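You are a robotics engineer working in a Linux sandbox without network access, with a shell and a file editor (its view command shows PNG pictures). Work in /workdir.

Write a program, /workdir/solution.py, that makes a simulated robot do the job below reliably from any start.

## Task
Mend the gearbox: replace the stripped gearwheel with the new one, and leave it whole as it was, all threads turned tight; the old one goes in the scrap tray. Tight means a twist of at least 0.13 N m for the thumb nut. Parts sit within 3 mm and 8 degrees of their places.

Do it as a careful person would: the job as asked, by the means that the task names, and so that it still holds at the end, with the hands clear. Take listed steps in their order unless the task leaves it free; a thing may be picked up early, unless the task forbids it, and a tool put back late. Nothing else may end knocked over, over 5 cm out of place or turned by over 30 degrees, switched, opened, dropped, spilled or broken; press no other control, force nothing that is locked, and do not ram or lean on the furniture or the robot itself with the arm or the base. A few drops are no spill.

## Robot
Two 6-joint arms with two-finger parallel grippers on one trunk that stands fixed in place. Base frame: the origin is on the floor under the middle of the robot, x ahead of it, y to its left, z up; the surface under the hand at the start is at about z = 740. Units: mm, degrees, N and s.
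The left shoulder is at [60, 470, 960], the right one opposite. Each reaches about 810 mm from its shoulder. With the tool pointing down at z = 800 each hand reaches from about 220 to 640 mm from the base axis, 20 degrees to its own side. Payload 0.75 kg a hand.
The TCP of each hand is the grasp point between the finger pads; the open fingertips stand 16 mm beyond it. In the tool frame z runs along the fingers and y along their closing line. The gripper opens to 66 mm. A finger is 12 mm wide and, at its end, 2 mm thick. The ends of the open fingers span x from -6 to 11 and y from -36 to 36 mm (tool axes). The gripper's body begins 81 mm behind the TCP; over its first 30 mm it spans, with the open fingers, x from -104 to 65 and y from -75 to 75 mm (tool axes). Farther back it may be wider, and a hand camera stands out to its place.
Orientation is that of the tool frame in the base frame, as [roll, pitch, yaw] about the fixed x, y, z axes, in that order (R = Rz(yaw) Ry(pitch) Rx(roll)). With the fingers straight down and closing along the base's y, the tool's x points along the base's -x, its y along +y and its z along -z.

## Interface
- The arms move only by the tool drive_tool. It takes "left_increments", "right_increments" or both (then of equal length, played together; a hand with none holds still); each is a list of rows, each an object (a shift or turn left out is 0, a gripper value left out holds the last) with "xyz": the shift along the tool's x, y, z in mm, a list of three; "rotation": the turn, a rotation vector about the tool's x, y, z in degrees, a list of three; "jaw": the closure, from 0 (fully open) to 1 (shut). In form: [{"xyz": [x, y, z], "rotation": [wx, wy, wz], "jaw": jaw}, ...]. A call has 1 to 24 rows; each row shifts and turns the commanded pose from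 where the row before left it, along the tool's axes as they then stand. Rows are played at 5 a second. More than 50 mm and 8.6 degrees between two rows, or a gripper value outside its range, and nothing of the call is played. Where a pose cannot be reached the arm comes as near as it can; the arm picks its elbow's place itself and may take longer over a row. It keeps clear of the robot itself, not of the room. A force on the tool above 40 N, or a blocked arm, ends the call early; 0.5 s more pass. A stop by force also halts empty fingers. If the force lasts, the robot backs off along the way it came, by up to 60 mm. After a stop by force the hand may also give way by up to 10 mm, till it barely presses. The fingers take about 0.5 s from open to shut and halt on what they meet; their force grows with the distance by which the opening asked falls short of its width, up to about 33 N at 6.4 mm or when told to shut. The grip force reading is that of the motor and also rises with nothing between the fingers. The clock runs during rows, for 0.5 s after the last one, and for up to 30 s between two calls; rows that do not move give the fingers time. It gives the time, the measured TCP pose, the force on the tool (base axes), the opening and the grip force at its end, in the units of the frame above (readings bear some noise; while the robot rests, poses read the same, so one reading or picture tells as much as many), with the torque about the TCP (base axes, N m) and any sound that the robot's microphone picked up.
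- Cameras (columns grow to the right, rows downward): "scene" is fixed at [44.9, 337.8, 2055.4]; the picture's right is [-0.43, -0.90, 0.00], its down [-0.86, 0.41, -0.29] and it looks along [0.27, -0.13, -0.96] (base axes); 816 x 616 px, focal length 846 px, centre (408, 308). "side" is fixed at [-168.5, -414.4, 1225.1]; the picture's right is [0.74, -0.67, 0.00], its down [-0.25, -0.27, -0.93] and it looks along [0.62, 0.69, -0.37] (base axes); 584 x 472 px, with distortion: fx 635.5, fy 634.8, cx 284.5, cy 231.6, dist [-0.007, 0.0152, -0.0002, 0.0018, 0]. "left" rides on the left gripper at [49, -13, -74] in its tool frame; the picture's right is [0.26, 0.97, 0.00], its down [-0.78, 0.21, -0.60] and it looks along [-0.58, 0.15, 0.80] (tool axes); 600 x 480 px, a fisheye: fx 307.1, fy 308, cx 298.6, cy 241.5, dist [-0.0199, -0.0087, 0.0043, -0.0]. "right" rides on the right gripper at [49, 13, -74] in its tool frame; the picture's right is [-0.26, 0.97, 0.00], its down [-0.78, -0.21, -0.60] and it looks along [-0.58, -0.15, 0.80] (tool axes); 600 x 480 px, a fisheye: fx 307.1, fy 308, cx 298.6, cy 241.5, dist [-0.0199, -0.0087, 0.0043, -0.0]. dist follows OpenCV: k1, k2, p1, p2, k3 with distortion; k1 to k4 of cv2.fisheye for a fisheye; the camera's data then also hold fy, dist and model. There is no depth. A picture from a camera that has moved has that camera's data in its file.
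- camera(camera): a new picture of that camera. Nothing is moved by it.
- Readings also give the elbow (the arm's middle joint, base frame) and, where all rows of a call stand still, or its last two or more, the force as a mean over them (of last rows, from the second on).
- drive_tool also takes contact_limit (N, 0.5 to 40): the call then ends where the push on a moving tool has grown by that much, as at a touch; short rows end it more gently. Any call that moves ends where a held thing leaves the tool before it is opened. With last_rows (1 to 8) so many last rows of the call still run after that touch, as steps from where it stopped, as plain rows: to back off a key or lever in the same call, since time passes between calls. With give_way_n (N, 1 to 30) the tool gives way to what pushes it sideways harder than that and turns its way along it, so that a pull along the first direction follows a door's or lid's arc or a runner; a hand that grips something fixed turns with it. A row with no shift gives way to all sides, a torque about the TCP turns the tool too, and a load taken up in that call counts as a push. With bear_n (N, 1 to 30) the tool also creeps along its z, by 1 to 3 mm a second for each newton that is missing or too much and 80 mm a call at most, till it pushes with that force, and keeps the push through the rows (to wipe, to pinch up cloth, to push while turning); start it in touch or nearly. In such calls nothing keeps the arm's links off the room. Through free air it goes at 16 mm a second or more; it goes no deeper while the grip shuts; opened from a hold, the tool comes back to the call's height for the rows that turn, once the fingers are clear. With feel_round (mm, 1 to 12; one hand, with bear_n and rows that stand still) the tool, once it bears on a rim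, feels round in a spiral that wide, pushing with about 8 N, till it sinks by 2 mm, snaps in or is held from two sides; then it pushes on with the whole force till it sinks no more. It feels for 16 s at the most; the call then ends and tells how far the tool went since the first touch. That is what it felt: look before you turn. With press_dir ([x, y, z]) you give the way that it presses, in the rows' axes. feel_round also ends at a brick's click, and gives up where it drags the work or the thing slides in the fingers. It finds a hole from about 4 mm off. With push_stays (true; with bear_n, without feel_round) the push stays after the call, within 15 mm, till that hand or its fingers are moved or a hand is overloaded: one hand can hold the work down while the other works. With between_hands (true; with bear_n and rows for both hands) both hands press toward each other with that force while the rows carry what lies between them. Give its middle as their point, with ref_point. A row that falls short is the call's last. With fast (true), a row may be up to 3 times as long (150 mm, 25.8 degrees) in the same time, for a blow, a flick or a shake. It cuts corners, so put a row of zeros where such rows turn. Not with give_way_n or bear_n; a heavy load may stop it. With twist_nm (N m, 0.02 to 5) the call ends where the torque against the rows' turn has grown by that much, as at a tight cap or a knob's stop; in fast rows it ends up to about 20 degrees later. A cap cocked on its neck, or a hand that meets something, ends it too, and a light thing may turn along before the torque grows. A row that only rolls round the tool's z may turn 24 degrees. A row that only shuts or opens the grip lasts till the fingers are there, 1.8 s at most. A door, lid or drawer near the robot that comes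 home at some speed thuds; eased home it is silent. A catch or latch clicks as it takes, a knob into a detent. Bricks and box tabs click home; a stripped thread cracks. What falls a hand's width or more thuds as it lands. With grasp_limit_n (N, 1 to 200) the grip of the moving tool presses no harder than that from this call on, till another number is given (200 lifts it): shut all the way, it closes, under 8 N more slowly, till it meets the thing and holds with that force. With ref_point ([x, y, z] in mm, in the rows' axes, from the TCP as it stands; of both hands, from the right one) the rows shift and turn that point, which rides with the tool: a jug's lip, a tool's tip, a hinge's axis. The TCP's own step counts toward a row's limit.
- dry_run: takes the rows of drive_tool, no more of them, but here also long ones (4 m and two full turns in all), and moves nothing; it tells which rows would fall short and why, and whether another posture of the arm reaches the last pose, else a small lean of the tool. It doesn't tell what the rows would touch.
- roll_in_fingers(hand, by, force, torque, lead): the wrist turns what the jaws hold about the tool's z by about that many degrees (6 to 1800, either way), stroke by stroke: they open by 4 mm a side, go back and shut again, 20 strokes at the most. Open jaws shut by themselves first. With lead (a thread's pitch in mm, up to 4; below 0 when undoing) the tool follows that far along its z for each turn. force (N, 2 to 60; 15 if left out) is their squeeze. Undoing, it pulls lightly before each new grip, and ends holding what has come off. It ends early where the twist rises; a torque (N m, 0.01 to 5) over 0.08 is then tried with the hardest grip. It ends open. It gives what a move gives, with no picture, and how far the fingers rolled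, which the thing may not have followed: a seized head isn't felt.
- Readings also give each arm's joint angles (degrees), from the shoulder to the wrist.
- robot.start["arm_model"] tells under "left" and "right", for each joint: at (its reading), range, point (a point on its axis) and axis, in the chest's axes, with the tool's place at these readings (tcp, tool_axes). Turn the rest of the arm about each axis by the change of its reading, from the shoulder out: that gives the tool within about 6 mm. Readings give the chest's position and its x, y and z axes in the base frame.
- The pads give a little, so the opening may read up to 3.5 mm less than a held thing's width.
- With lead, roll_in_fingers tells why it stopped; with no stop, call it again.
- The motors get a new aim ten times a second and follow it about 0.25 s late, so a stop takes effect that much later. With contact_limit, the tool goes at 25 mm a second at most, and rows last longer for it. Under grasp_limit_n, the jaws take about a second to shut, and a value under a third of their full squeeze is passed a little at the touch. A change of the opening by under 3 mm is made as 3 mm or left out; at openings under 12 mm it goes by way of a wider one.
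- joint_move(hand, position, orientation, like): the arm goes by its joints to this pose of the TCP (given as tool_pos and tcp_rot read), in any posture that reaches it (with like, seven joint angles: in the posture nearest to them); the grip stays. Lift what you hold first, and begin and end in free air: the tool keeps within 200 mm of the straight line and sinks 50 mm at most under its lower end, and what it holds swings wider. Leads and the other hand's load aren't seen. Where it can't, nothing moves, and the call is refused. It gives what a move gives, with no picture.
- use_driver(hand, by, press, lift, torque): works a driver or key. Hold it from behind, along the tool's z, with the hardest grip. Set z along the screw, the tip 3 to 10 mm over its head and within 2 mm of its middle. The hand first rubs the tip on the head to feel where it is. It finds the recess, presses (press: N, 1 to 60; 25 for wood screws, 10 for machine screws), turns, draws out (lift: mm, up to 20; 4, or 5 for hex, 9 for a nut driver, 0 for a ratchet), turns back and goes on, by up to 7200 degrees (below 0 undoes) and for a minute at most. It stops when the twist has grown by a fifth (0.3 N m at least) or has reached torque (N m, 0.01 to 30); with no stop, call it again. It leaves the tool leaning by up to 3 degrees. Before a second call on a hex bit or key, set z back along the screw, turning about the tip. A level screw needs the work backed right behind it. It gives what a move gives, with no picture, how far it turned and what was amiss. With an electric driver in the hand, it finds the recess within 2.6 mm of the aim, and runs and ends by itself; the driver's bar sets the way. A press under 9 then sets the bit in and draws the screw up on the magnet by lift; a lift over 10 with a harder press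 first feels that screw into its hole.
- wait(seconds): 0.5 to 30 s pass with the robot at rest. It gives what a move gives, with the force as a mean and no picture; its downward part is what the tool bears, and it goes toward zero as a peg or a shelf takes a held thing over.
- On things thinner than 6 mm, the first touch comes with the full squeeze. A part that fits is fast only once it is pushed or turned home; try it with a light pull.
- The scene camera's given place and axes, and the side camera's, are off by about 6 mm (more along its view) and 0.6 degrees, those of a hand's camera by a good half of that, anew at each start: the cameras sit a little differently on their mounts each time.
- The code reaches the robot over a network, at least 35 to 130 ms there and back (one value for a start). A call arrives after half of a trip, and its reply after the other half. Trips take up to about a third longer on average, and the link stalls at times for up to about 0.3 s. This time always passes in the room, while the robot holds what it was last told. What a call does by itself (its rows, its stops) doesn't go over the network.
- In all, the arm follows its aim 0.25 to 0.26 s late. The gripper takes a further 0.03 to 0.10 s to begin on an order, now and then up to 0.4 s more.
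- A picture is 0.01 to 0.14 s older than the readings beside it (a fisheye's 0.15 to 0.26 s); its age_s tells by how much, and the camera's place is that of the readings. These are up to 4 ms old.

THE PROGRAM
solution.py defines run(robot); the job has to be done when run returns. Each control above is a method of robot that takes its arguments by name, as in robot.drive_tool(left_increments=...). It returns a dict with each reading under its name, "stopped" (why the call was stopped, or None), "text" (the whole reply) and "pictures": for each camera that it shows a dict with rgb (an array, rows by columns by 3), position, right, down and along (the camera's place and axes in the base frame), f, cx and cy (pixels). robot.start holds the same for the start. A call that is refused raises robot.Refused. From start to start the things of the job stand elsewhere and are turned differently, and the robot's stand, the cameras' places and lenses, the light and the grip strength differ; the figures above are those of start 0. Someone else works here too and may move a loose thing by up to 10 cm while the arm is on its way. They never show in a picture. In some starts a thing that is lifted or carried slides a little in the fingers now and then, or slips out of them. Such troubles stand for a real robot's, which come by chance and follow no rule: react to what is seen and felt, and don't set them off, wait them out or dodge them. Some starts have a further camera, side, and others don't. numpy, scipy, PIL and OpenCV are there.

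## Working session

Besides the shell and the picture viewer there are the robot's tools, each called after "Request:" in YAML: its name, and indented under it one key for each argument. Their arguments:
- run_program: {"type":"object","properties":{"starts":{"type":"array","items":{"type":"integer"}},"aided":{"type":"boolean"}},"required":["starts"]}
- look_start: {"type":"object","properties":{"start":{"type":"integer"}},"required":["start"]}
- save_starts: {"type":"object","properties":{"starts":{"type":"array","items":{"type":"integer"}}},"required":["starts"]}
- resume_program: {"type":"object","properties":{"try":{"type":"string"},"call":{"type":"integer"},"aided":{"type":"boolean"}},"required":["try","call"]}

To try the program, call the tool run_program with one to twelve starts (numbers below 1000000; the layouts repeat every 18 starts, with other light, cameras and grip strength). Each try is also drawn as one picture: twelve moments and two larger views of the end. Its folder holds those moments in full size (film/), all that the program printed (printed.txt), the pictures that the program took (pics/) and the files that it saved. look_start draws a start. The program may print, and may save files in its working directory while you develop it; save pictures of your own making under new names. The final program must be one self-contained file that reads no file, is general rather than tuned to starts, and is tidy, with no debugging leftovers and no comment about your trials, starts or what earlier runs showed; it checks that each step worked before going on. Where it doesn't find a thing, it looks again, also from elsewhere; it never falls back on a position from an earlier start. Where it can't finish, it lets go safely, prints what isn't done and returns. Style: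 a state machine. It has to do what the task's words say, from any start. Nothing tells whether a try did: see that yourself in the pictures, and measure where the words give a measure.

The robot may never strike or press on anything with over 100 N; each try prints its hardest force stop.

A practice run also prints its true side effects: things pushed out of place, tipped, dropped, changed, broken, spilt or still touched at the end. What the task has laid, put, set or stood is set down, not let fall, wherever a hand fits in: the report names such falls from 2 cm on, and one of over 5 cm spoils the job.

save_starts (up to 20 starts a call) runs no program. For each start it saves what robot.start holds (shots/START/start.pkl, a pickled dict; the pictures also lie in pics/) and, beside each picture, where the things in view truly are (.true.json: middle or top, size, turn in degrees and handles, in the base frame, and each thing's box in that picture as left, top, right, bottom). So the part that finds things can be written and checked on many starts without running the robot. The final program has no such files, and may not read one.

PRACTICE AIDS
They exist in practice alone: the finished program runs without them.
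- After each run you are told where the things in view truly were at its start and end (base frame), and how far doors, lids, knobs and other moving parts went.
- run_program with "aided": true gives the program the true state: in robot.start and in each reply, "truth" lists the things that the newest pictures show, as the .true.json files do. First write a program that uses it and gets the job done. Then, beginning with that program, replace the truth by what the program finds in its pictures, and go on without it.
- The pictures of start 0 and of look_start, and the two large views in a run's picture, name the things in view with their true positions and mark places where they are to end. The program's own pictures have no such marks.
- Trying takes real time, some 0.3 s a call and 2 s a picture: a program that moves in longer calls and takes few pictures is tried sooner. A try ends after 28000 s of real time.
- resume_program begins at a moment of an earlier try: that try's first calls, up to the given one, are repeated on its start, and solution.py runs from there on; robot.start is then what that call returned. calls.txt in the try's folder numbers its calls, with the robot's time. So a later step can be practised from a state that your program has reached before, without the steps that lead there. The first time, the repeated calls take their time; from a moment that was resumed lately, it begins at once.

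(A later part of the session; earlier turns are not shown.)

Request:
run_program:
  starts: [0]
  aided: true

```text
start 0: the program ran to its end; ended at 66 s after 57 calls; force stops 0; side effects: none; picture: runs/002_start0/film.png
truly, at the start (base frame, mm): gearbox bed middle [357.0, 122.0, 799.0], turned -65.0 degrees; idler gear middle [350.0, 137.0, 809.0], turned -65.0 degrees; gearwheel middle [414.0, 327.0, 757.0], turned 135.0 degrees; bearing bar middle [357.0, 122.0, 831.0], turned -65.0 degrees; thumb nut middle [330.0, 178.0, 843.0], turned -65.0 degrees; thumb nut middle [383.0, 66.0, 843.0], turned -65.0 degrees; stripped gearwheel middle [364.0, 106.0, 817.0], turned -65.0 degrees; scrap top [445.0, -42.0, 753.0], turned 149.0 degrees; scrap tray middle [445.0, -42.0, 760.0], turned 149.0 degrees; gearbox work board middle [388.0, 107.0, 744.0], turned -81.0 degrees; blue club t-shirt middle [514.0, -415.0, 775.0], its own corners (two of the hem, then the upper outer ends) [[539.0, -474.0, 741.0], [491.0, -424.0, 741.0], [525.0, -309.0, 741.0], [553.0, -390.0, 741.0]], the middle of its top edge [536.0, -399.0, 817.0], 17% lying open
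truly, at the end (base frame, mm): gearbox bed middle [357.0, 122.0, 799.0], turned -65.0 degrees; idler gear middle [350.0, 137.0, 809.0], turned -65.0 degrees; gearwheel middle [414.0, 327.0, 757.0], turned 135.0 degrees; bearing bar middle [357.0, 122.0, 831.0], turned -65.0 degrees; thumb nut middle [330.0, 178.0, 843.0], turned -65.0 degrees; thumb nut middle [383.0, 66.0, 843.0], turned -65.0 degrees; stripped gearwheel middle [364.0, 106.0, 817.0], turned -65.0 degrees; scrap top [445.0, -42.0, 753.0], turned 149.0 degrees; gearbox work board middle [388.0, 107.0, 744.0], turned -81.0 degrees; scrap tray middle [445.0, -42.0, 760.0], turned 149.0 degrees; gearbox leaflet middle [704.0, 207.0, 873.0], turned -97.0 degrees; blue club t-shirt middle [514.0, -415.0, 775.0], its own corners (two of the hem, then the upper outer ends) [[539.0, -474.0, 741.0], [491.0, -424.0, 741.0], [525.0, -309.0, 741.0], [553.0, -390.0, 741.0]], the middle of its top edge [536.0, -399.0, 817.0], 17% lying open
 0.  ] [6.7, -7.8, -1.0] 28.4 None []
cmd [355. 128. 900.] err [ 0.5  0.6 -8.7] [1.35 0.41 0.  ] [6.7, -7.5, -1.0] 29.5 None []
cmd [355. 127. 900.] err [ 0.5  1.6 -8.6] [1.35 0.41 0.  ] [2.6, -3.9, -2.8] 30.7 None []
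cmd [355. 126. 900.] err [ 0.5  2.6 -8.4] [1.35 0.41 0.  ] [2.7, -3.0, -3.4] 31.9 None []
cmd [355. 125. 900.] err [ 0.5  3.6 -8.2] [1.35 0.41 0.  ] [2.9, -3.2, -2.4] 33.1 None []
cmd [355. 124. 900.] err [ 0.7  4.5 -7.9] [1.26 0.37 0.  ] [-0.1, 2.0, -2.7] 34.2 None []
cmd [355. 123. 900.] err [ 0.7  4.8 -7.3] [1.3  0.28 0.  ] [-1.6, 2.2, -2.9] 35.6 None []
cmd [355. 122. 900.] err [ 1.2  4.7 -6.2] [1.03 0.15 0.  ] [-2.6, 4.4, -2.1] 36.8 None []
cmd [355. 121. 900.] err [ 1.2  4.2 -4.7] [ 0.89 -0.02  0.  ] [-4.1, 4.4, -1.7] 38.0 None []
cmd [355. 120. 900.] err [ 0.8  4.3 -3.8] [ 0.89 -0.02  0.  ] [-3.7, 4.1, -2.0] 39.2 None []
cmd [355. 120. 901.] err [ 0.5  3.5 -4.1] [ 0.89 -0.02  0.  ] [-3.0, 4.9, -2.0] 40.3 None []
cmd [355. 120. 902.] err [ 0.6  3.3 -4.9] [ 0.89 -0.02  0.  ] [-2.7, 2.8, -1.8] 41.5 None []
cmd [355. 120. 903.] err [ 1.2  2.6 -3.8] [ 0.8  -0.07  0.  ] [-3.7, 4.2, -1.9] 42.7 None []
cmd [355. 120. 904.] err [ 1.   2.7 -4.6] [ 0.89 -0.02  0.  ] [-3.1, 3.3, -1.6] 43.9 None []
cmd [355. 120. 905.] err [ 0.8  2.9 -5.3] [0.98 0.02 0.  ] [-3.4, 3.3, -1.4] 45.1 None []
cmd [355. 120. 906.] err [ 1.   2.8 -6.1] [0.98 0.02 0.  ] [-1.8, 3.9, -1.5] 46.2 None []
cmd [355. 120. 905.] err [ 1.   2.7 -4.9] [0.98 0.02 0.  ] [-2.8, 3.2, -1.9] 47.4 None []
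cmd [355. 120. 904.] err [ 1.1  2.5 -3.8] [ 0.89 -0.02  0.  ] [-2.1, 0.7, -1.2] 48.6 None []
cmd [355. 120. 903.] err [ 1.3  2.3 -2.8] [ 0.89 -0.02  0.  ] [-0.9, 0.9, 0.3] 49.8 None []
cmd [355. 120. 902.] err [ 1.2  2.2 -1.9] [ 0.89 -0.02  0.  ] [-1.5, 1.0, 0.5] 51.0 None []
cmd [355. 120. 901.] err [ 1.7  1.7 -1. ] [ 0.71 -0.11  0.  ] [0.3, -1.2, 1.9] 52.1 None []
cmd [355. 120. 900.] err [2.  1.4 0. ] [ 0.66 -0.24  0.  ] [0.7, -0.9, 1.6] 53.3 None []
cmd [355. 120. 899.] err [2.3 1.1 0.7] [ 0.48 -0.33  0.  ] [0.7, -0.4, 1.8] 54.5 None []
cmd [355. 120. 898.] err [2.5 0.6 1.4] [ 0.39 -0.37  0.  ] [1.2, -1.1, 3.1] 55.7 None []
cmd [357. 122. 885.] err [ 0.7 -1.1  3.3] [ 0.3  -0.64  0.2 ] [-0.7, -0.1, 2.7] 57.9 None []
cmd [357. 122. 885.] err [ 1.7 -0.3  1.8] [ 0.3  -0.63  0.4 ] [-1.5, 1.6, 1.9] 60.1 None []
cmd [330. 178. 885.] err [ 0.5 -0.7 -6.6] [1.12 0.2  0.3 ] [5.7, -6.3, -2.1] 61.8 None []
cmd [330. 178. 885.] err [ 0.7  0.7 -6.2] [ 1.03  0.15 -0.4 ] [3.7, -5.1, -1.5] 65.2 None []
```

```bash
cd /workdir/runs/002_start0; ls . pics; cat printed.txt | cut -c1-1200 | head -70; head -5 calls.txt
```

```text
.:
calls.txt
film
film.png
log.pkl
pics
printed.txt
solution.py

pics:
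000_left.json
000_left.png
000_right.json
000_right.png
000_scene.json
000_scene.png
000_side.json
000_side.png
002_left.json
002_left.png
004_left.json
004_left.png
058_left.json
058_left.png
061_left.json
061_left.png
063_left.json
063_left.png
066_left.json
066_left.png
067_side.json
067_side.png
068_scene.json
068_scene.png
/workdir/runs/002_start0 ['.link', 'solution.py', 'printed.txt', 'pics'] True
dict_keys(['stopped', 'text', 'clock', 'left_tool_pos', 'left_tcp_rot', 'left_force', 'left_moment', 'left_gripper_width', 'left_grip_force', 'left_joint angles', 'left_elbow', 'right_tool_pos', 'right_tcp_rot', 'right_force', 'right_moment', 'right_gripper_width', 'right_grip_force', 'right_joint angles', 'right_elbow', 'chest position', 'chest axes', 'truth', 'pictures', 'arm_model'])
dict_keys(['gearbox bed', 'idler gear', 'gearwheel', 'bearing bar', 'thumb nut', 'stripped gearwheel', 'scrap', 'scrap tray', 'gearbox work board', 'blue club t-shirt'])
cmd [357. 182. 960.] err [-2.4  2.1  0.2] [ 0.75 -0.2  -0.2 ] [-4.3, 4.6, -0.6] 2.8 None []
clock: 2.8
left_tool_pos: [354.6, 184.1, 960.2]
left_tcp_rot: [179.4, 0.5, -155.2]
left_force: [-4.3, 4.6, -0.6]
left_mean force: [-4.77, 4.97, -0.92]
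left_moment: [0.09, 0.16, 0.02]
left_gripper_width: 66.0
left_grip_force: 0.2
left_joint angles: [44.5, 12.5, 0.0, 93.0, -0.6, 74.9, 69.4]
left_elbow: [147.9, 383.8, 1240.0]
right_tool_pos: [347.6, -53.5, 977.4]
right_tcp_rot: [-179.5, -0.6, -179.6]
right_force: [3.8, 5.5, 2.5]
right_mean force: [3.65, 5.86, 2.31]
right_moment: [-0.2, 0.06, 0.03]
right_gripper_width: 66.0
right_grip_force: 0.1
right_joint angles: [55.3, 31.9, 0.0, 59.3, 0.2, 89.6, 54.8]
right_elbow: [179.0, -297.9, 1182.9]
left joints allow a turn about the tool's z of: [240.0, -100.0]
chest position: [0.0, 0.1, 960.0]
chest axes: [[1.0, 0.0, 0.0], [0.0, 1.0, 0.0], [0.0, 0.0, 1.0]]
taken dict_keys(['stopped', 'text', 'taken', 'truth', 'pictures']) [{'name': 'gearbox bed', 'centre': [357.0, 122.0, 799.0], 'size': [156.0, 72.0, 101.0], 'yaw': -65.0, 'tilt': 0, 'foot_top_z': [749.0, 850.0]}, {'name': 'idler gear', 'centre': [350.0, 137.0, 809.0], 'size': [43.0, 43.0, 21.0], 'yaw': -65.0, 'tilt': 0, 'foot_top_z': [799.0, 820.0]}, {'name': 'gearwheel', 'centre': [414.0, 327.0, 757.0], 'size': [49.0, 49.0, 16.0], 'yaw': 135.0, 'tilt': 0, 'foot_top_z': [749.0, 765.0]}, {'name': 'bearing bar', 'centre': [357.0, 122.0, 831.0], 'size': [146.0, 22.0, 10.0], 'yaw': -65.0, 'tilt': 0, 'foot_top_z': [826.0, 836.0]}, {'name': 'thumb nut', 'centre': [330.0, 178.0, 843.0], 'size': [26.0, 26.0, 14.0], 'yaw': -65.0, 'tilt': 0, 'foot_top_z': [836.0, 850.0]}, {'name': 'thumb nut', 'centre': [383.0, 66.0, 843.0], 'size': [26.0, 26.0, 14.0], 'yaw': -65.0, 'tilt': 0, 'foot_top_z': [836.0, 850.0]}, {'name': 'stripped gearwheel', 'centre': [364.0, 106.0, 817.0], 'size': [49.0, 49.0, 16.0], 'yaw': -65.0, 'tilt': 0, 'foot_top_z': [809.0, 825.0]}, {'name': 'scrap', 'top': [445.0, -42.0, 753.0], 'size': [94.0, 94.0], 'yaw': 149.0}, {'name':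 'gearbox work board', 'centre': [388.0, 107.0, 74
cmd [357. 122. 900.] err [-0.5  3.9  0.4] [ 0.89 -0.03 -0.1 ] [-4.7, 6.7, -0.1] 4.5 None []
cmd [357. 122. 900.] err [-0.3  3.7  0.5] [ 0.8  -0.07 -0.1 ] [-4.4, 4.6, 0.2] 5.7 None []
cmd [358. 122. 900.] err [-0.4  2.7 -0.3] [ 0.75 -0.2  -0.1 ] [-4.6, 5.6, -0.2] 6.9 None []
cmd [359. 122. 900.] err [-1.1  2.4 -0.1] [ 0.75 -0.2  -0.1 ] [-4.2, 4.8, 1.0] 8.1 None []
cmd [360. 122. 900.] err [-1.5  1.8 -0.1] [ 0.75 -0.2  -0.1 ] [-6.0, 5.9, -0.3] 9.3 None []
cmd [361. 122. 900.] err [-0.7  1.6 -0.1] [ 0.57 -0.28 -0.1 ] [-4.4, 4.6, -0.4] 10.4 None []
cmd [362. 122. 900.] err [-1.   1.9 -0.5] [ 0.66 -0.24  0.  ] [-4.6, 5.9, -0.3] 11.6 None []
cmd [363. 122. 900.] err [-0.5  1.8 -1.1] [ 0.66 -0.24  0.  ] [-5.9, 7.0, -1.2] 12.8 None []
cmd [362. 122. 900.] err [ 0.6  1.7 -1. ] [ 0.66 -0.24  0.  ] [-4.5, 5.4, 0.5] 14.0 None []
cmd [361. 122. 900.] err [ 1.6  1.6 -1. ] [ 0.66 -0.24  0.  ] [0.5, -1.5, 0.8] 15.2 None []
cmd [360. 122. 900.] err [ 2.5  1.6 -1.1] [ 0.66 -0.24  0.  ] [2.5, -2.8, 1.6] 16.3 None []
cmd [359. 122. 900.] err [ 3.4  1.7 -1.3] [ 0.66 -0.24  0.  ] [2.9, -2.8, 1.4] 17.5 None []
cmd [358. 122. 900.] err [ 2.7  2.  -2.8] [ 0.8  -0.07  0.  ] [3.6, -4.6, 1.2] 18.7 None []
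cmd [357. 122. 900.] err [ 2.8  1.4 -3.1] [ 0.8  -0.07  0.  ] [4.4, -3.7, 0.9] 19.9 None []
cmd [356. 122. 900.] err [ 2.5  1.2 -4. ] [ 0.89 -0.02  0.  ] [4.4, -4.8, 0.4] 21.3 None []
cmd [355. 122. 900.] err [ 2.7  1.8 -4.8] [0.98 0.02 0.  ] [4.1, -3.5, 1.4] 22.4 None []
cmd [355. 123. 900.] err [ 2.6  0.9 -4.9] [0.98 0.02 0.  ] [3.3, -4.5, 0.6] 23.6 None []
cmd [355. 124. 900.] err [ 1.8  0.9 -6.7] [1.12 0.19 0.  ] [4.9, -5.9, 0.2] 24.8 None []
cmd [355. 125. 900.] err [ 1.5  0.3 -7. ] [1.21 0.24 0.  ] [5.8, -7.0, 0.4] 26.0 None []
cmd [355. 126. 900.] err [ 0.8  0.2 -8.1] [1.3  0.28 0.  ] [5.0, -5.6, -0.6] 27.2 None []
cmd [355. 127. 900.] err [ 0.6  0.3 -8.7] [1.35 0.41 0.  ] [6.7, -7.8, -1.0] 28.4 None []
cmd [355. 128. 900.] err [ 0.5  0.6 -8.7] [1.35 0.41 0.  ] [6.7, -7.5, -1.0] 29.5 None []
cmd [355. 127. 900.] err [ 0.5  1.6 -8.6] [1.35 0.41 0.  ] [2.6, -3.9, -2.8] 30.7 None []
cmd [355. 126. 900.] err [ 0.5  2.6 -8.4] [1.35 0.41 0.  ] [2.7, -3.0, -3.4] 31.9 None []
cmd [355. 125. 900.] err [ 0.5  3.6 -8.2] [1.35 0.41 0.  ] [2.9, -3.2, -2.4] 33.1 None []
cmd [355. 124. 900.] err [ 0.7  4.5 -7.9] [1.26 0.37 0.  ] [-0.1, 2.0, -2.7] 34.2 None []
cmd [355. 123. 900.] err [ 0.7  4.8 -7.3] [1.3  0.28 0.  ] [-1.6, 2.2, -2.9] 35.6 None []
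cmd [355. 122. 900.] err [ 1.2  4.7 -6.2] [1.03 0.15 0.  ] [-2.6, 4.4, -2.1] 36.8 None []
cmd [355. 121. 900.] err [ 1.2  4.2 -4.7] [ 0.89 -0.02  0.  ] [-4.1, 4.4, -1.7] 38.0 None []
cmd [355. 120. 900.] err [ 0.8  4.3 -3.8] [ 0.89 -0.02  0.  ] [-3.7, 4.1, -2.0] 39.2 None []
cmd [355. 120. 901.] err [ 0.5  3.5 -4.1] [ 0.89 -0.02  0.  ] [-3.0, 4.9, -2.0] 40.3 None []
cmd [355. 120. 902.] err [ 0.6  3.3 -4.9] [ 0.89 -0.02  0.  ] [-2.7, 2.8, -1.8] 41.5 None []
cmd [355. 120. 903.] err [ 1.2  2.6 -3.8] [ 0.8  -0.07  0.  ] [-3.7, 4.2, -1.9] 42.7 None []
cmd [355. 120. 904.] err [ 1.   2.7 -4.6] [ 0.89 -0.02  0.  ] [-3.1, 3.3, -1.6] 43.9 None []
cmd [355. 120. 905.] err [ 0.8  2.9 -5.3] [0.98 0.02 0.  ] [-3.4, 3.3, -1.4] 45.1 None []
cmd [355. 120. 906.] err [ 1.   2.8 -6.1] [0.98 0.02 0.  ] [-1.8, 3.9, -1.5] 46.2 None []
cmd [355. 120. 905.] err [ 1.   2.7 -4.9] [0.98 0.02 0.  ] [-2.8, 3.2, -1.9] 47.4 None []
cmd [355. 120. 904.] err [ 1.1  2.5 -3.8] [ 0.89 -0.02  0.  ] [-2.1, 0.7, -1.2] 48.6 None []
cmd [355. 120. 903.] err [ 1.3  2.3 -2.8] [ 0.89 -0.02  0.  ] [-0.9, 0.9, 0.3] 49.8 None []
cmd [355. 120. 902.] err [ 1.2  2.2 -1.9] [ 0.89 -0.02  0.  ] [-1.5, 1.0, 0.5] 51.0 None []
cmd [355. 120. 901.] err [ 1.7  1.7 -1. ] [ 0.71 -0.11  0.  ] [0.3, -1.2, 1.9] 52.1 None []
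cmd [355. 120. 900.] err [2.  1.4 0. ] [ 0.66 -0.24  0.  ] [0.7, -0.9, 1.6] 53.3 None []
cmd [355. 120. 899.] err [2.3 1.1 0.7] [ 0.48 -0.33  0.  ] [0.7, -0.4, 1.8] 54.5 None []
1 2.8 s drive_tool
2 2.9 s camera
3 4.5 s drive_tool
4 4.5 s camera
5 5.7 s drive_tool
```

```bash
cd /workdir/runs/002_start0/pics; python3 -c "
import cv2,numpy as np
ims=[cv2.imread(f) for f in ['002_left.png','004_left.png','058_left.png','061_left.png','063_left.png','066_left.png']]
g=np.vstack([np.hstack(ims[r*3:r*3+3]) for r in range(2)])
cv2.imwrite('/tmp/a.png',g)
"; cat 004_left.json
```

```text
{"position": [317.8, 92.7, 974.0], "right": [-0.6391, 0.7691, 0.0094], "down": [0.6159, 0.5044, 0.6052], "along": [0.4608, 0.3925, -0.796], "f": 307.1, "cx": 298.6, "cy": 241.5, "fy": 308.0, "dist": [-0.0199, -0.0087, 0.0043, -0.0], "model": "fisheye", "age_s": 0.197}
```

View /tmp/a.png

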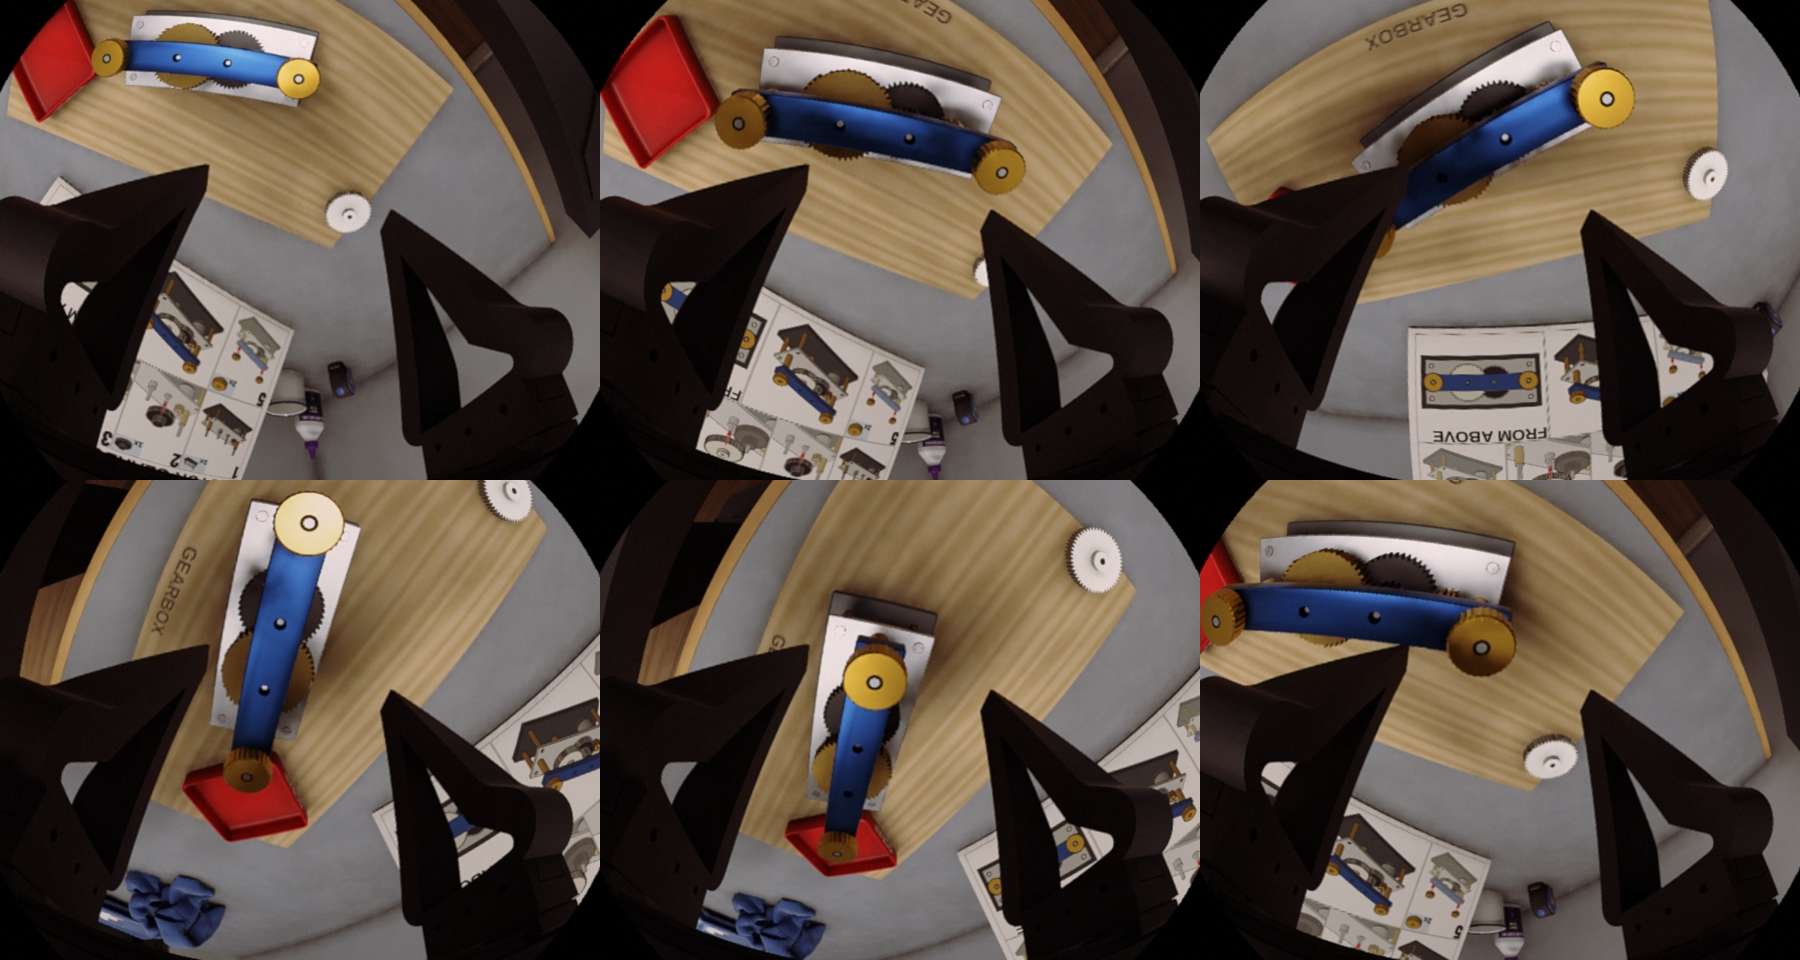

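```bash
cd /workdir/runs/002_start0/pics; python3 -c "
import cv2,numpy as np
a=cv2.imread('004_left.png')[20:210,100:440]
b=cv2.imread('066_left.png')[20:210,0:340]
f=lambda a: cv2.resize((255*(a/255.)**0.7).astype(np.uint8),None,fx=4,fy=4,interpolation=cv2.INTER_CUBIC)
cv2.imwrite('/tmp/a.png',np.vstack([f(a),f(b)]))
"
```

```text
(no output)
```

View /tmp/a.png

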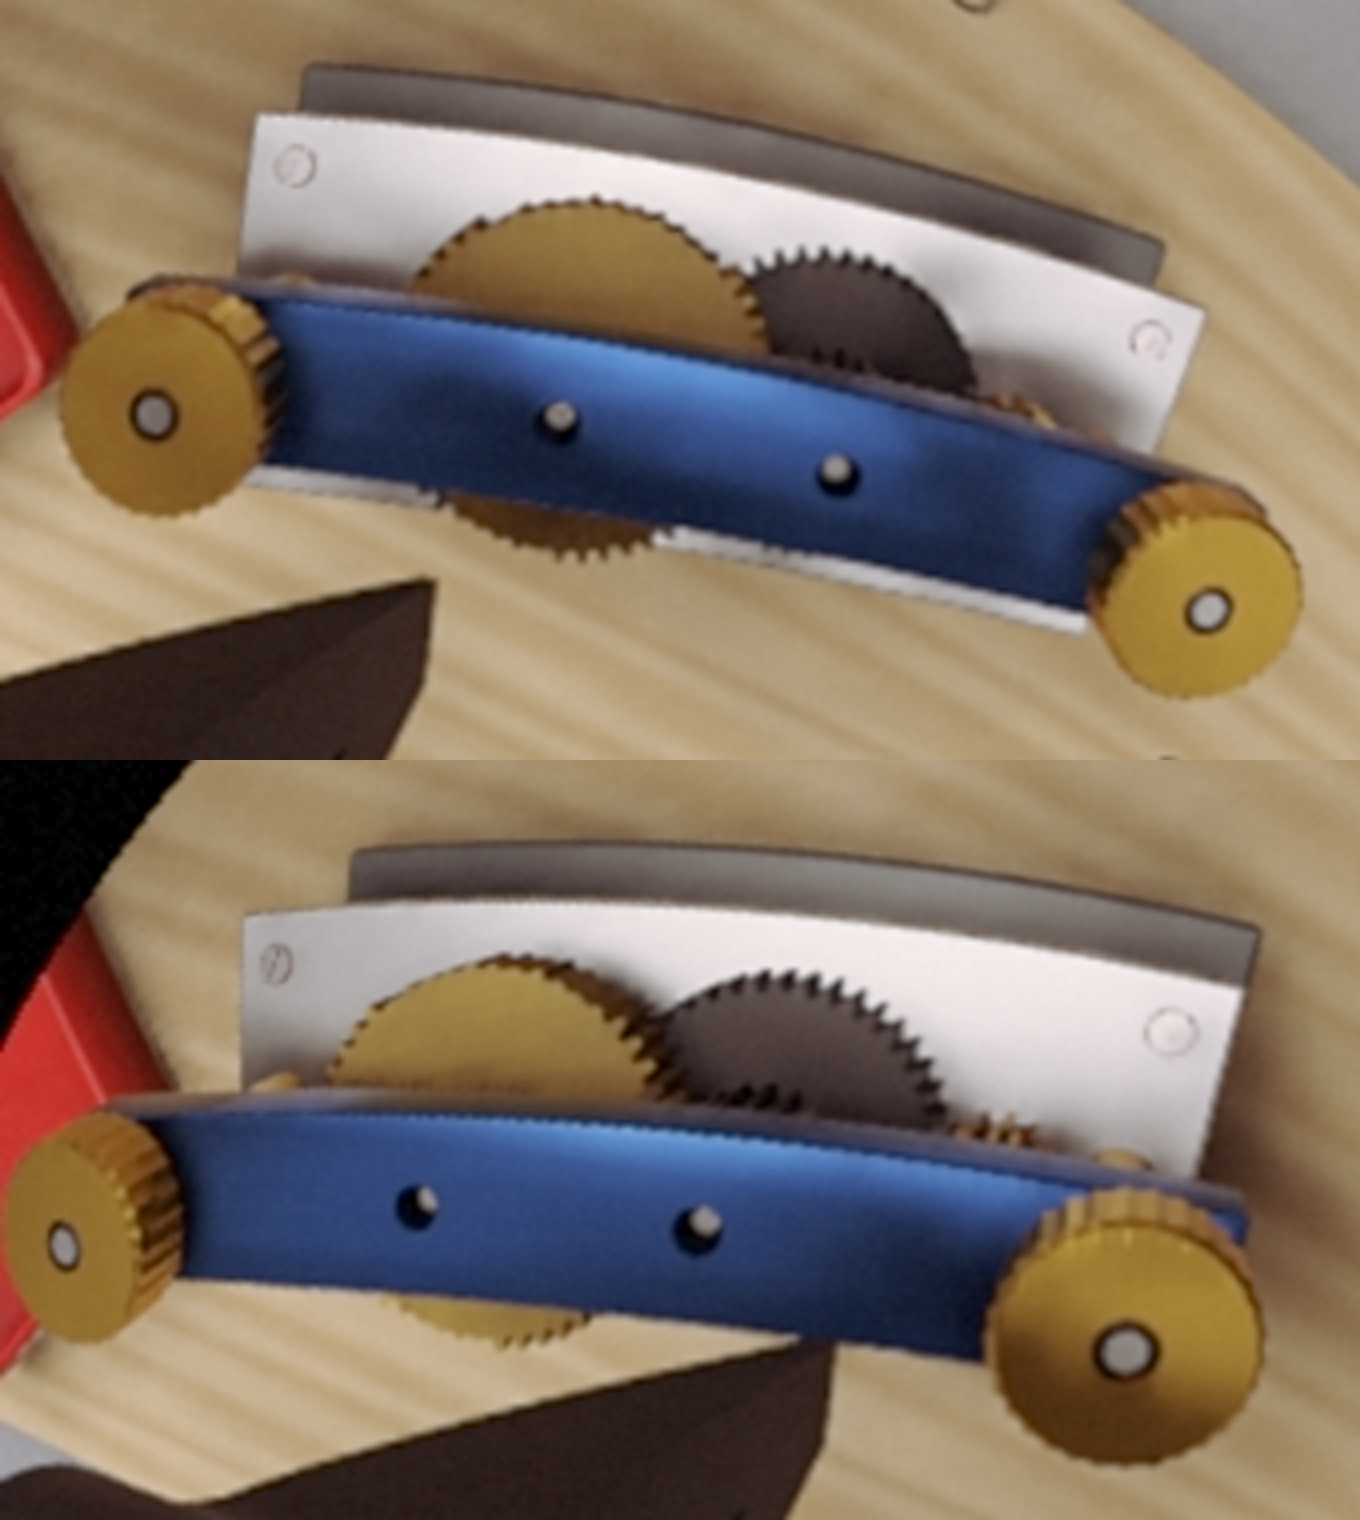

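```bash
cd /workdir/dev && cat > v0.py <<'EOF'
import numpy as np, cv2, pickle
from scipy.spatial.transform import Rotation as Rot
from scipy.optimize import least_squares
from scipy.ndimage import map_coordinates
def rotz(d): return Rot.from_euler('z',d,degrees=True).as_matrix()
def T(R=np.eye(3),p=(0,0,0)):
    M=np.eye(4);M[:3,:3]=R;M[:3,3]=p;return M
def app(M,P): return np.asarray(P,float)@M[:3,:3].T+M[:3,3]
def campose(c):
    R=np.stack([c['right'],c['down'],c['along']],1); u,_,v=np.linalg.svd(R); return T(u@v,c['position'])
def proj(c,X):
    X=np.asarray(X,float)
    if c.get('model')=='fisheye':
        r=np.hypot(X[...,0],X[...,1])+1e-9; th=np.arctan2(r,X[...,2]); k=c['dist']; t2=th*th
        s=th*(1+t2*(k[0]+t2*(k[1]+t2*(k[2]+t2*k[3]))))/r
        x,y=X[...,0]*s,X[...,1]*s
    else:
        x,y=X[...,0]/X[...,2],X[...,1]/X[...,2]
        if 'dist' in c:
            k=c['dist'];r2=x*x+y*y;s=1+r2*(k[0]+r2*(k[1]+r2*k[4]))
            x,y=x*s+2*k[2]*x*y+k[3]*(r2+2*x*x),y*s+k[2]*(r2+2*y*y)+2*k[3]*x*y
    return np.stack([c['f']*x+c['cx'],c.get('fy',c['f'])*y+c['cy']],-1)
EOF
cat > t1.py <<'EOF'
from v0 import *
log=pickle.load(open('../runs/002_start0/log.pkl','rb'))
G=T(rotz(-65),(356.7,122,749))
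def circ(x,y,z,r): a=np.linspace(0,2*np.pi,40); return np.stack([x+r*np.cos(a),y+r*np.sin(a),z+0*a],1)
def rect(a,b,z):
    c=np.array([[a,b,z],[-a,b,z],[-a,-b,z],[a,-b,z],[a,b,z]]); return np.vstack([np.linspace(c[i],c[i+1],20) for i in range(4)])
ims=[]
for q in log[:6]:
    c=q['pictures']['left']; C=campose(c); M=np.linalg.inv(C)@G
    im=c['rgb'].copy()
    for P in [circ(62,0,101,13),circ(-62,0,101,13),rect(73,11,87),rect(73,30,49),rect(78,36,8)]:
        cv2.polylines(im,[np.round(proj(c,app(M,P))).astype(np.int32)],False,(0,255,0),1)
    ims.append(im[:340])
g=np.vstack([np.hstack(ims[r*3:r*3+3]) for r in range(2)])
cv2.imwrite('/tmp/a.png',g[...,::-1])
EOF
python3 t1.py
```

```text
(no output)
```

View /tmp/a.png

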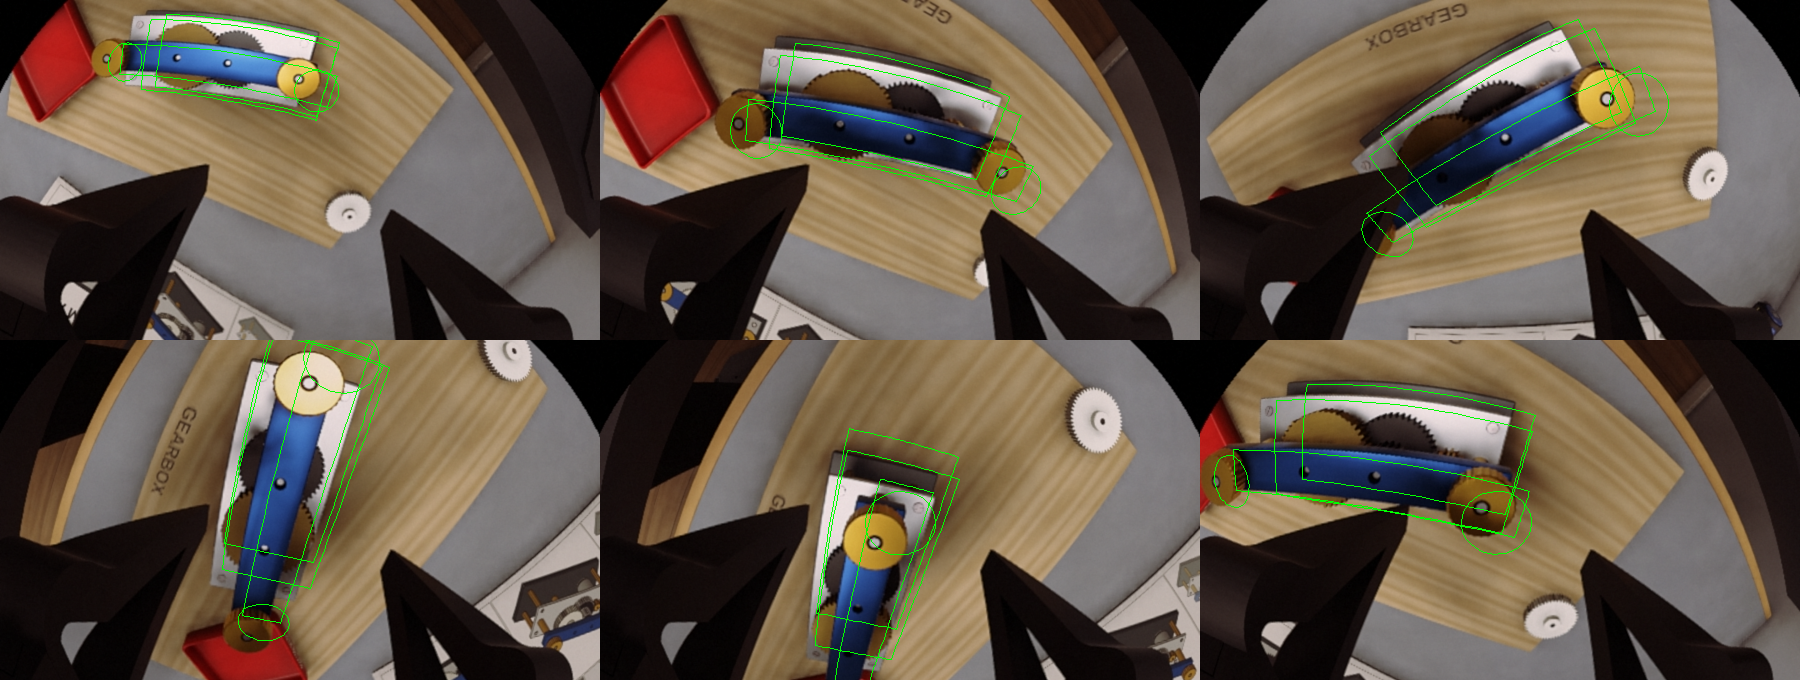

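```bash
cd /workdir/dev && cat > v1.py <<'EOF'
from v0 import *
def box(cx,cy,z0,z1,hx,hy,w=(1,0,0)): return dict(k='box',c=np.array([cx,cy,0.]),z0=z0,z1=z1,h=np.array([hx,hy]),w=w)
def cyl(cx,cy,z0,z1,r,w=(1,0,0)): return dict(k='cyl',c=np.array([cx,cy,0.]),z0=z0,z1=z1,r=r,w=w)
def hidden(S,eye,P,m=0.4):
    D=P-eye; out=np.zeros(len(P),bool)
    D=np.where(np.abs(D)<1e-9,1e-9,D)
    for s in S:
        if s['z1']-s['z0']<=2*m: continue
        e=eye-s['c']
        a,b=(s['z0']+m-e[2])/D[:,2],(s['z1']-m-e[2])/D[:,2]
        lo,hi=np.minimum(a,b),np.maximum(a,b)
        if s['k']=='box':
            for i in (0,1):
                a,b=(-s['h'][i]+m-e[i])/D[:,i],(s['h'][i]-m-e[i])/D[:,i]
                lo,hi=np.maximum(lo,np.minimum(a,b)),np.minimum(hi,np.maximum(a,b))
        else:
            A=(D[:,:2]**2).sum(1);B=D[:,:2]@e[:2];Cc=e[:2]@e[:2]-(s['r']-m)**2
            d=B*B-A*Cc; sq=np.sqrt(np.maximum(d,0))
            lo,hi=np.maximum(lo,(-B-sq)/A),np.where(d>0,np.minimum(hi,(-B+sq)/A),-1)
        out|=(lo<hi)&(lo<1)&(hi>0)
    return out
def samples(S,eye,step=2.5,eye0=None):
    P,Tn,W,I=[],[],[],[]
    def line(a,b,w,i,n=None):
        n=n or max(2,int(round(np.linalg.norm(b-a)/step)))
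        t=(np.arange(n)+.5)/n
        P.append(a+t[:,None]*(b-a));Tn.append(np.tile((b-a)/np.linalg.norm(b-a),(n,1)));W.append(np.full(n,w));I.append(np.full(n,i))
    for i,s in enumerate(S):
        for j,(z,w) in enumerate(((s['z1'],s['w'][0]),(s['z0'],s['w'][1]))):
            if not w: continue
            c=s['c']+[0,0,z]
            if s['k']=='box':
                q=[c+[a*s['h'][0],b*s['h'][1],0] for a,b in((1,1),(-1,1),(-1,-1),(1,-1),(1,1))]
                for k in range(4): line(q[k],q[k+1],w,i*3+j,n=[40,16][k%2])
            else:
                n=32 if s['r']>8 else 16; a=np.arange(n)*2*np.pi/n
                P.append(c+s['r']*np.stack([np.cos(a),np.sin(a),0*a],1));Tn.append(np.stack([-np.sin(a),np.cos(a),0*a],1));W.append(np.full(n,w));I.append(np.full(n,i*3+j))
        if s['w'][2] and s['k']=='cyl':
            e=(eye-s['c'])[:2];d=np.linalg.norm(e)
            for sg in(1,-1):
                a=np.arctan2(e[1],e[0])+sg*np.arccos(min(1,s['r']/d)); o=s['c']+s['r']*np.array([np.cos(a),np.sin(a),0])
                line(o+[0,0,s['z0']],o+[0,0,s['z1']],s['w'][2],i*3+2,n=6)
    return np.vstack(P),np.vstack(Tn),np.concatenate(W),np.concatenate(I)
def prep(c):
    im=np.sqrt(c['rgb'].astype(np.float32)/255)
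    return cv2.GaussianBlur(im,(0,0),0.7)
def normals(c,M,P,Tn):
    u=proj(c,app(M,P));t=proj(c,app(M,P+0.2*Tn))-u;t/=np.linalg.norm(t,axis=1)[:,None]+1e-12
    return u,np.stack([t[:,1],-t[:,0]],1),t
def search(im,u,n,t,L):
    s=np.arange(-L-1,L+1.01,0.5)
    pr=0
    for o in(-1.2,0,1.2):
        q=(u[:,None]+s[None,:,None]*n[:,None]+o*t[:,None]).astype(np.float32)
        pr=pr+cv2.remap(im,q[...,0],q[...,1],cv2.INTER_LINEAR,borderMode=cv2.BORDER_REPLICATE)/3
    g=np.linalg.norm(pr[:,2:]-pr[:,:-2],axis=2); s=s[1:-1]
    pk=(g[:,1:-1]>=g[:,2:])&(g[:,1:-1]>g[:,:-2])
    sc=np.where(pk,np.sqrt(g[:,1:-1])*np.exp(-0.5*(s[1:-1]/(0.7*L))**2),0)
    k=sc.argmax(1)+1;i=np.arange(len(u))
    a,b,cc=g[i,k-1],g[i,k],g[i,k+1]
    d=s[k]+0.5*0.5*(a-cc)/np.minimum(a-2*b+cc,-1e-9)
    return np.where(sc.max(1)>0,d,0),np.where(sc.max(1)>0,b,0)
def twist(x): return T(Rot.from_rotvec(x[3:]).as_matrix(),x[:3])
def usable(c,u,mask):
    h,w=mask.shape; ok=(u[:,0]>3)&(u[:,0]<w-4)&(u[:,1]>3)&(u[:,1]<h-4)
    ok[ok]=~mask[u[ok,1].astype(int),u[ok,0].astype(int)]; return ok
def darkmask(c):
    g=cv2.GaussianBlur(c['rgb'].max(2),(0,0),1)<48
    n,l,st,_=cv2.connectedComponentsWithStats(cv2.morphologyEx(g.astype(np.uint8),cv2.MORPH_OPEN,np.ones((5,5))))
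    m=np.isin(l,[i for i in range(1,n) if st[i,4]>4000])
    return cv2.dilate(m.astype(np.uint8),np.ones((9,9)))>0
def icp(c,im,mask,S,M,Ls=(8,6,4,3,2.5,2)):
    for L in Ls:
        eye=np.linalg.inv(M)[:3,3]
        P,Tn,W,I=samples(S,eye); u,n,t=normals(c,M,P,Tn)
        ok=~hidden(S,eye,P)&usable(c,u,mask)
        P,W,u,n,t=P[ok],W[ok],u[ok],n[ok],t[ok]
        d,g=search(im,u,n,t,L); w0=W*np.clip(g/0.04,0,1)
        J=np.stack([((proj(c,app(M@twist(e*1e-4),P))-u)*n).sum(1)/1e-4 for e in np.eye(6)],1)
        x=np.zeros(6)
        for _ in range(6):
            r=d-J@x; w=w0/(1+(r/(0.25*L))**2)
            x=np.linalg.solve(J.T@(w[:,None]*J)+np.diag([.01]*3+[100]*3),J.T@(w*d))
        M=M@twist(x)
    sc=(w0*np.exp(-0.5*(r/0.8)**2)).sum()/W.sum()
    return M,sc,(ok,u+d[:,None]*n,n,w)
def coarse(c,im,mask,S,M,R=46):
    gx,gy=cv2.Sobel(im,cv2.CV_32F,1,0)/8,cv2.Sobel(im,cv2.CV_32F,0,1)/8
    maps=[]
    for k in range(8):
        a=k*np.pi/8;g=np.minimum(np.linalg.norm(gx*np.cos(a)+gy*np.sin(a),axis=2)/0.06,1).astype(np.float32)
        g=cv2.GaussianBlur(cv2.dilate(g,np.ones((3,3))),(0,0),1.2); g[mask]=0.25
        maps.append(np.pad(g,R+1,constant_values=0.25))
    eye=np.linalg.inv(M)[:3,3];P,Tn,W,I=samples(S,eye);ok=~hidden(S,eye,P);P,Tn,W=P[ok],Tn[ok],W[ok]
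    out=[]
    for yaw in(-4,0,4):
      for dz in(-8,0,8):
        M1=M@T(rotz(yaw),(0,0,dz));u,n,t=normals(c,M1,P,Tn);ok=usable(c,u,np.zeros_like(mask))
        acc=0
        for (x,y),k,w in zip(np.round(u[ok]).astype(int),np.round(np.arctan2(n[ok,1],n[ok,0])/np.pi*8).astype(int)%8,W[ok]):
            acc=acc+w*maps[k][y+1:y+2*R+2,x+1:x+2*R+2]
        acc=acc/W[ok].sum();j=np.unravel_index(acc.argmax(),acc.shape);sh=np.array([j[1]-R,j[0]-R])
        f=lambda x:(proj(c,app(T(Rot.from_rotvec(x[3:]).as_matrix(),x[:3])@M1,P[ok]))-u[ok]-sh).ravel()
        x=least_squares(lambda x:np.r_[f(x),x[:3]*3],np.zeros(6),max_nfev=5).x
        out.append((acc.max(),twist(x)@M1))
    out.sort(key=lambda a:-a[0]);return out
def gearbox(d):
    return [box(0,0,0,d['bz'],78,36),box(0,0,d['pz']-3,d['pz'],d['px'],d['py']),box(0,0,77,87,73,d['by'],(1,.5,0)),
      cyl(d['sx'],0,87,d['nz'],d['nr'],(1,.3,.5)),cyl(-d['sx'],0,87,d['nz'],d['nr'],(1,.3,.5)),cyl(d['gx'],0,87,87,d['hr'],(.5,0,0)),cyl(d['ix'],0,87,87,d['hr'],(.5,0,0)),
      cyl(17,0,60,70,25,(0,0,0)),cyl(-17,0,50,60,22,(0,0,0))]
def draw(c,S,M,im=None,k=1):
    im=c['rgb'].copy() if im is None else im
    eye=np.linalg.inv(M)[:3,3];P,Tn,W,I=samples(S,eye);ok=~hidden(S,eye,P)
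    for u in proj(c,app(M,P[ok])): cv2.circle(im,tuple(np.round(((u+.5)*k-.5)*8).astype(int)),6,(0,255,0),-1,cv2.LINE_AA,3)
    return im
EOF
cat > t2.py <<'EOF'
from v1 import *
import time
log=pickle.load(open('../runs/002_start0/log.pkl','rb'))
G=T(rotz(-65),(356.7,122,749))
d=dict(bz=8,pz=49,px=73,py=30,by=11,sx=62,nz=101,nr=13,gx=17,ix=-17,hr=2.7)
cs=[q['pictures']['left'] for q in log[:6]];Ms=[]
for c in cs:
    t=time.time();im=prep(c);mask=darkmask(c);S=gearbox(d);M=np.linalg.inv(campose(c))@G
    res=[icp(c,im,mask,S,m)[:2] for s,m in coarse(c,im,mask,S,M)[:3]]
    M,sc=max(res,key=lambda a:a[1]);Ms.append(M);print([round(r[1],2) for r in res],time.time()-t)
keys=[k for k in d if k not in('nz',)]
for it in range(4):
    obs=[]
    for i,c in enumerate(cs):
        Ms[i],sc,o=icp(c,prep(c),darkmask(c),gearbox(d),Ms[i],(4,3) if it<2 else (2,2));obs.append(o)
    def f(x):
        dd=dict(d,**dict(zip(keys,x)));r=[]
        for i,c in enumerate(cs):
            M=Ms[i]@twist(x[len(keys)+6*i:][:6]);P=samples(gearbox(dd),np.linalg.inv(M)[:3,3])[0];ok,q,n,w=obs[i]
            r.append(((proj(c,app(M,P[ok]))-q)*n).sum(1)*np.sqrt(w))
        return np.concatenate(r)
    s=least_squares(f,np.r_[[d[k] for k in keys],np.zeros(36)],loss='soft_l1',f_scale=.4,max_nfev=8)
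    d.update(zip(keys,s.x));print({k:round(float(v),2) for k,v in d.items()},s.fun.std())
    Ms=[M@twist(s.x[len(keys)+6*i:][:6]) for i,M in enumerate(Ms)]
for c,M in zip(cs,Ms):
    Ct=G@np.linalg.inv(M);C=campose(c)
    print((Ct[:3,3]-C[:3,3]).round(1),Rot.from_matrix(Ct[:3,:3]@C[:3,:3].T).as_rotvec(degrees=True).round(2))
ims=[draw(c,gearbox(d),M)[:340] for c,M in zip(cs,Ms)]
cv2.imwrite('/tmp/a.png',np.vstack([np.hstack(ims[r*3:r*3+3]) for r in range(2)])[...,::-1])
EOF
python3 t2.py
cd ..; python3 -c "
import json,numpy as np
for i in range(18):
    t=json.load(open(f'shots/{i}/pics/000_scene.true.json'))['things']
    s=''
    for x in t:
        if x['name'] in('gearwheel','bearing bar','thumb nut','stripped gearwheel','scrap tray'):
            c=x['centre'];s+='%s %3d/%3d  '%(x['name'][:5],np.hypot(c[0]-60,c[1]-470),np.hypot(c[0]-60,c[1]+470))
    print('%2d'%i,s)
"
```

```text
[np.float64(0.72), np.float64(0.73), np.float64(0.73)] 0.41652417182922363
[np.float64(0.69), np.float64(0.68), np.float64(0.64)] 0.3635997772216797
[np.float64(0.77), np.float64(0.77), np.float64(0.77)] 0.3345613479614258
[np.float64(0.77), np.float64(0.77), np.float64(0.52)] 0.3509502410888672
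[np.float64(0.76), np.float64(0.76), np.float64(0.51)] 0.37169432640075684
[np.float64(0.75), np.float64(0.75), np.float64(0.74)] 0.34966111183166504
{'bz': 8.06, 'pz': 48.69, 'px': 72.7, 'py': 29.91, 'by': 10.86, 'sx': 62.12, 'nz': 101.0, 'nr': 12.96, 'gx': 17.24, 'ix': -17.08, 'hr': 2.61} 0.35161142945179286
{'bz': 7.99, 'pz': 48.51, 'px': 72.56, 'py': 29.87, 'by': 10.81, 'sx': 62.23, 'nz': 101.0, 'nr': 12.93, 'gx': 17.3, 'ix': -17.12, 'hr': 2.59} 0.3527373369589379
{'bz': 7.99, 'pz': 48.61, 'px': 72.51, 'py': 29.85, 'by': 10.79, 'sx': 62.36, 'nz': 101.0, 'nr': 12.93, 'gx': 17.29, 'ix': -17.2, 'hr': 2.6} 0.27037387351657366
{'bz': 8.01, 'pz': 48.7, 'px': 72.5, 'py': 29.83, 'by': 10.79, 'sx': 62.49, 'nz': 101.0, 'nr': 12.93, 'gx': 17.23, 'ix': -17.28, 'hr': 2.6} 0.2664063575946308
[ 0.1 -1.5  5.2] [ 4.34  0.8  -0.32]
[-0.2  0.7  3. ] [ 3.9   0.23 -0.54]
[-0.6  4.1  6. ] [ 3.86  0.11 -0.44]
[3.9 9.2 8.1] [ 2.96  1.07 -0.57]
[4.6 9.3 8.2] [ 2.99  1.45 -0.66]
[-0.4  1.6  3.4] [ 3.75  0.3  -0.75]
 0 gearw 381/872  beari 457/662  thumb 397/702  thumb 517/625  strip 474/651  scrap 640/575  
 1 gearw 528/773  beari 529/568  thumb 467/604  thumb 591/537  strip 546/559  scrap 705/489  
 2 gearw 541/747  beari 532/573  thumb 473/618  thumb 590/532  strip 548/561  scrap 720/475  
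 3 gearw 515/733  beari 496/596  thumb 441/648  thumb 552/547  strip 511/583  scrap 723/473  
 4 gearw 500/853  beari 519/631  thumb 462/674  thumb 578/594  strip 535/621  scrap 712/555  
 5 gearw 479/843  beari 548/640  thumb 540/702  thumb 564/578  strip 552/622  scrap 717/541  
 6 gearw 464/652  beari 595/647  thumb 555/700  thumb 636/596  strip 606/633  scrap 702/518  
 7 gearw 502/827  beari 469/637  thumb 407/667  thumb 531/610  strip 486/629  scrap 621/477  
 8 gearw 432/773  beari 545/650  thumb 500/701  thumb 593/601  strip 558/637  scrap 697/558  
 9 gearw 545/854  beari 527/638  thumb 475/686  thumb 580/593  strip 541/625  scrap 682/553  
10 gearw 633/717  beari 525/652  thumb 467/691  thumb 583/619  strip 541/644  scrap 684/540  
11 gearw 568/743  beari 525/644  thumb 493/704  thumb 563/586  strip 535/629  scrap 704/536  
12 gearw 405/816  beari 509/635  thumb 458/686  thumb 563/587  strip 523/622  scrap 689/478  
13 gearw 448/765  beari 578/565  thumb 554/628  thumb 606/503  strip 585/548  scrap 720/451  
14 gearw 455/865  beari 467/663  thumb 417/715  thumb 520/614  strip 481/650  scrap 658/629  
15 gearw 575/655  beari 516/586  thumb 465/639  thumb 570/535  strip 531/572  scrap 707/437  
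16 gearw 416/796  beari 483/630  thumb 424/674  thumb 542/590  strip 499/619  scrap 646/463  
17 gearw 433/815  beari 379/720  thumb 334/777  thumb 427/665  strip 391/705  scrap 651/580  
```

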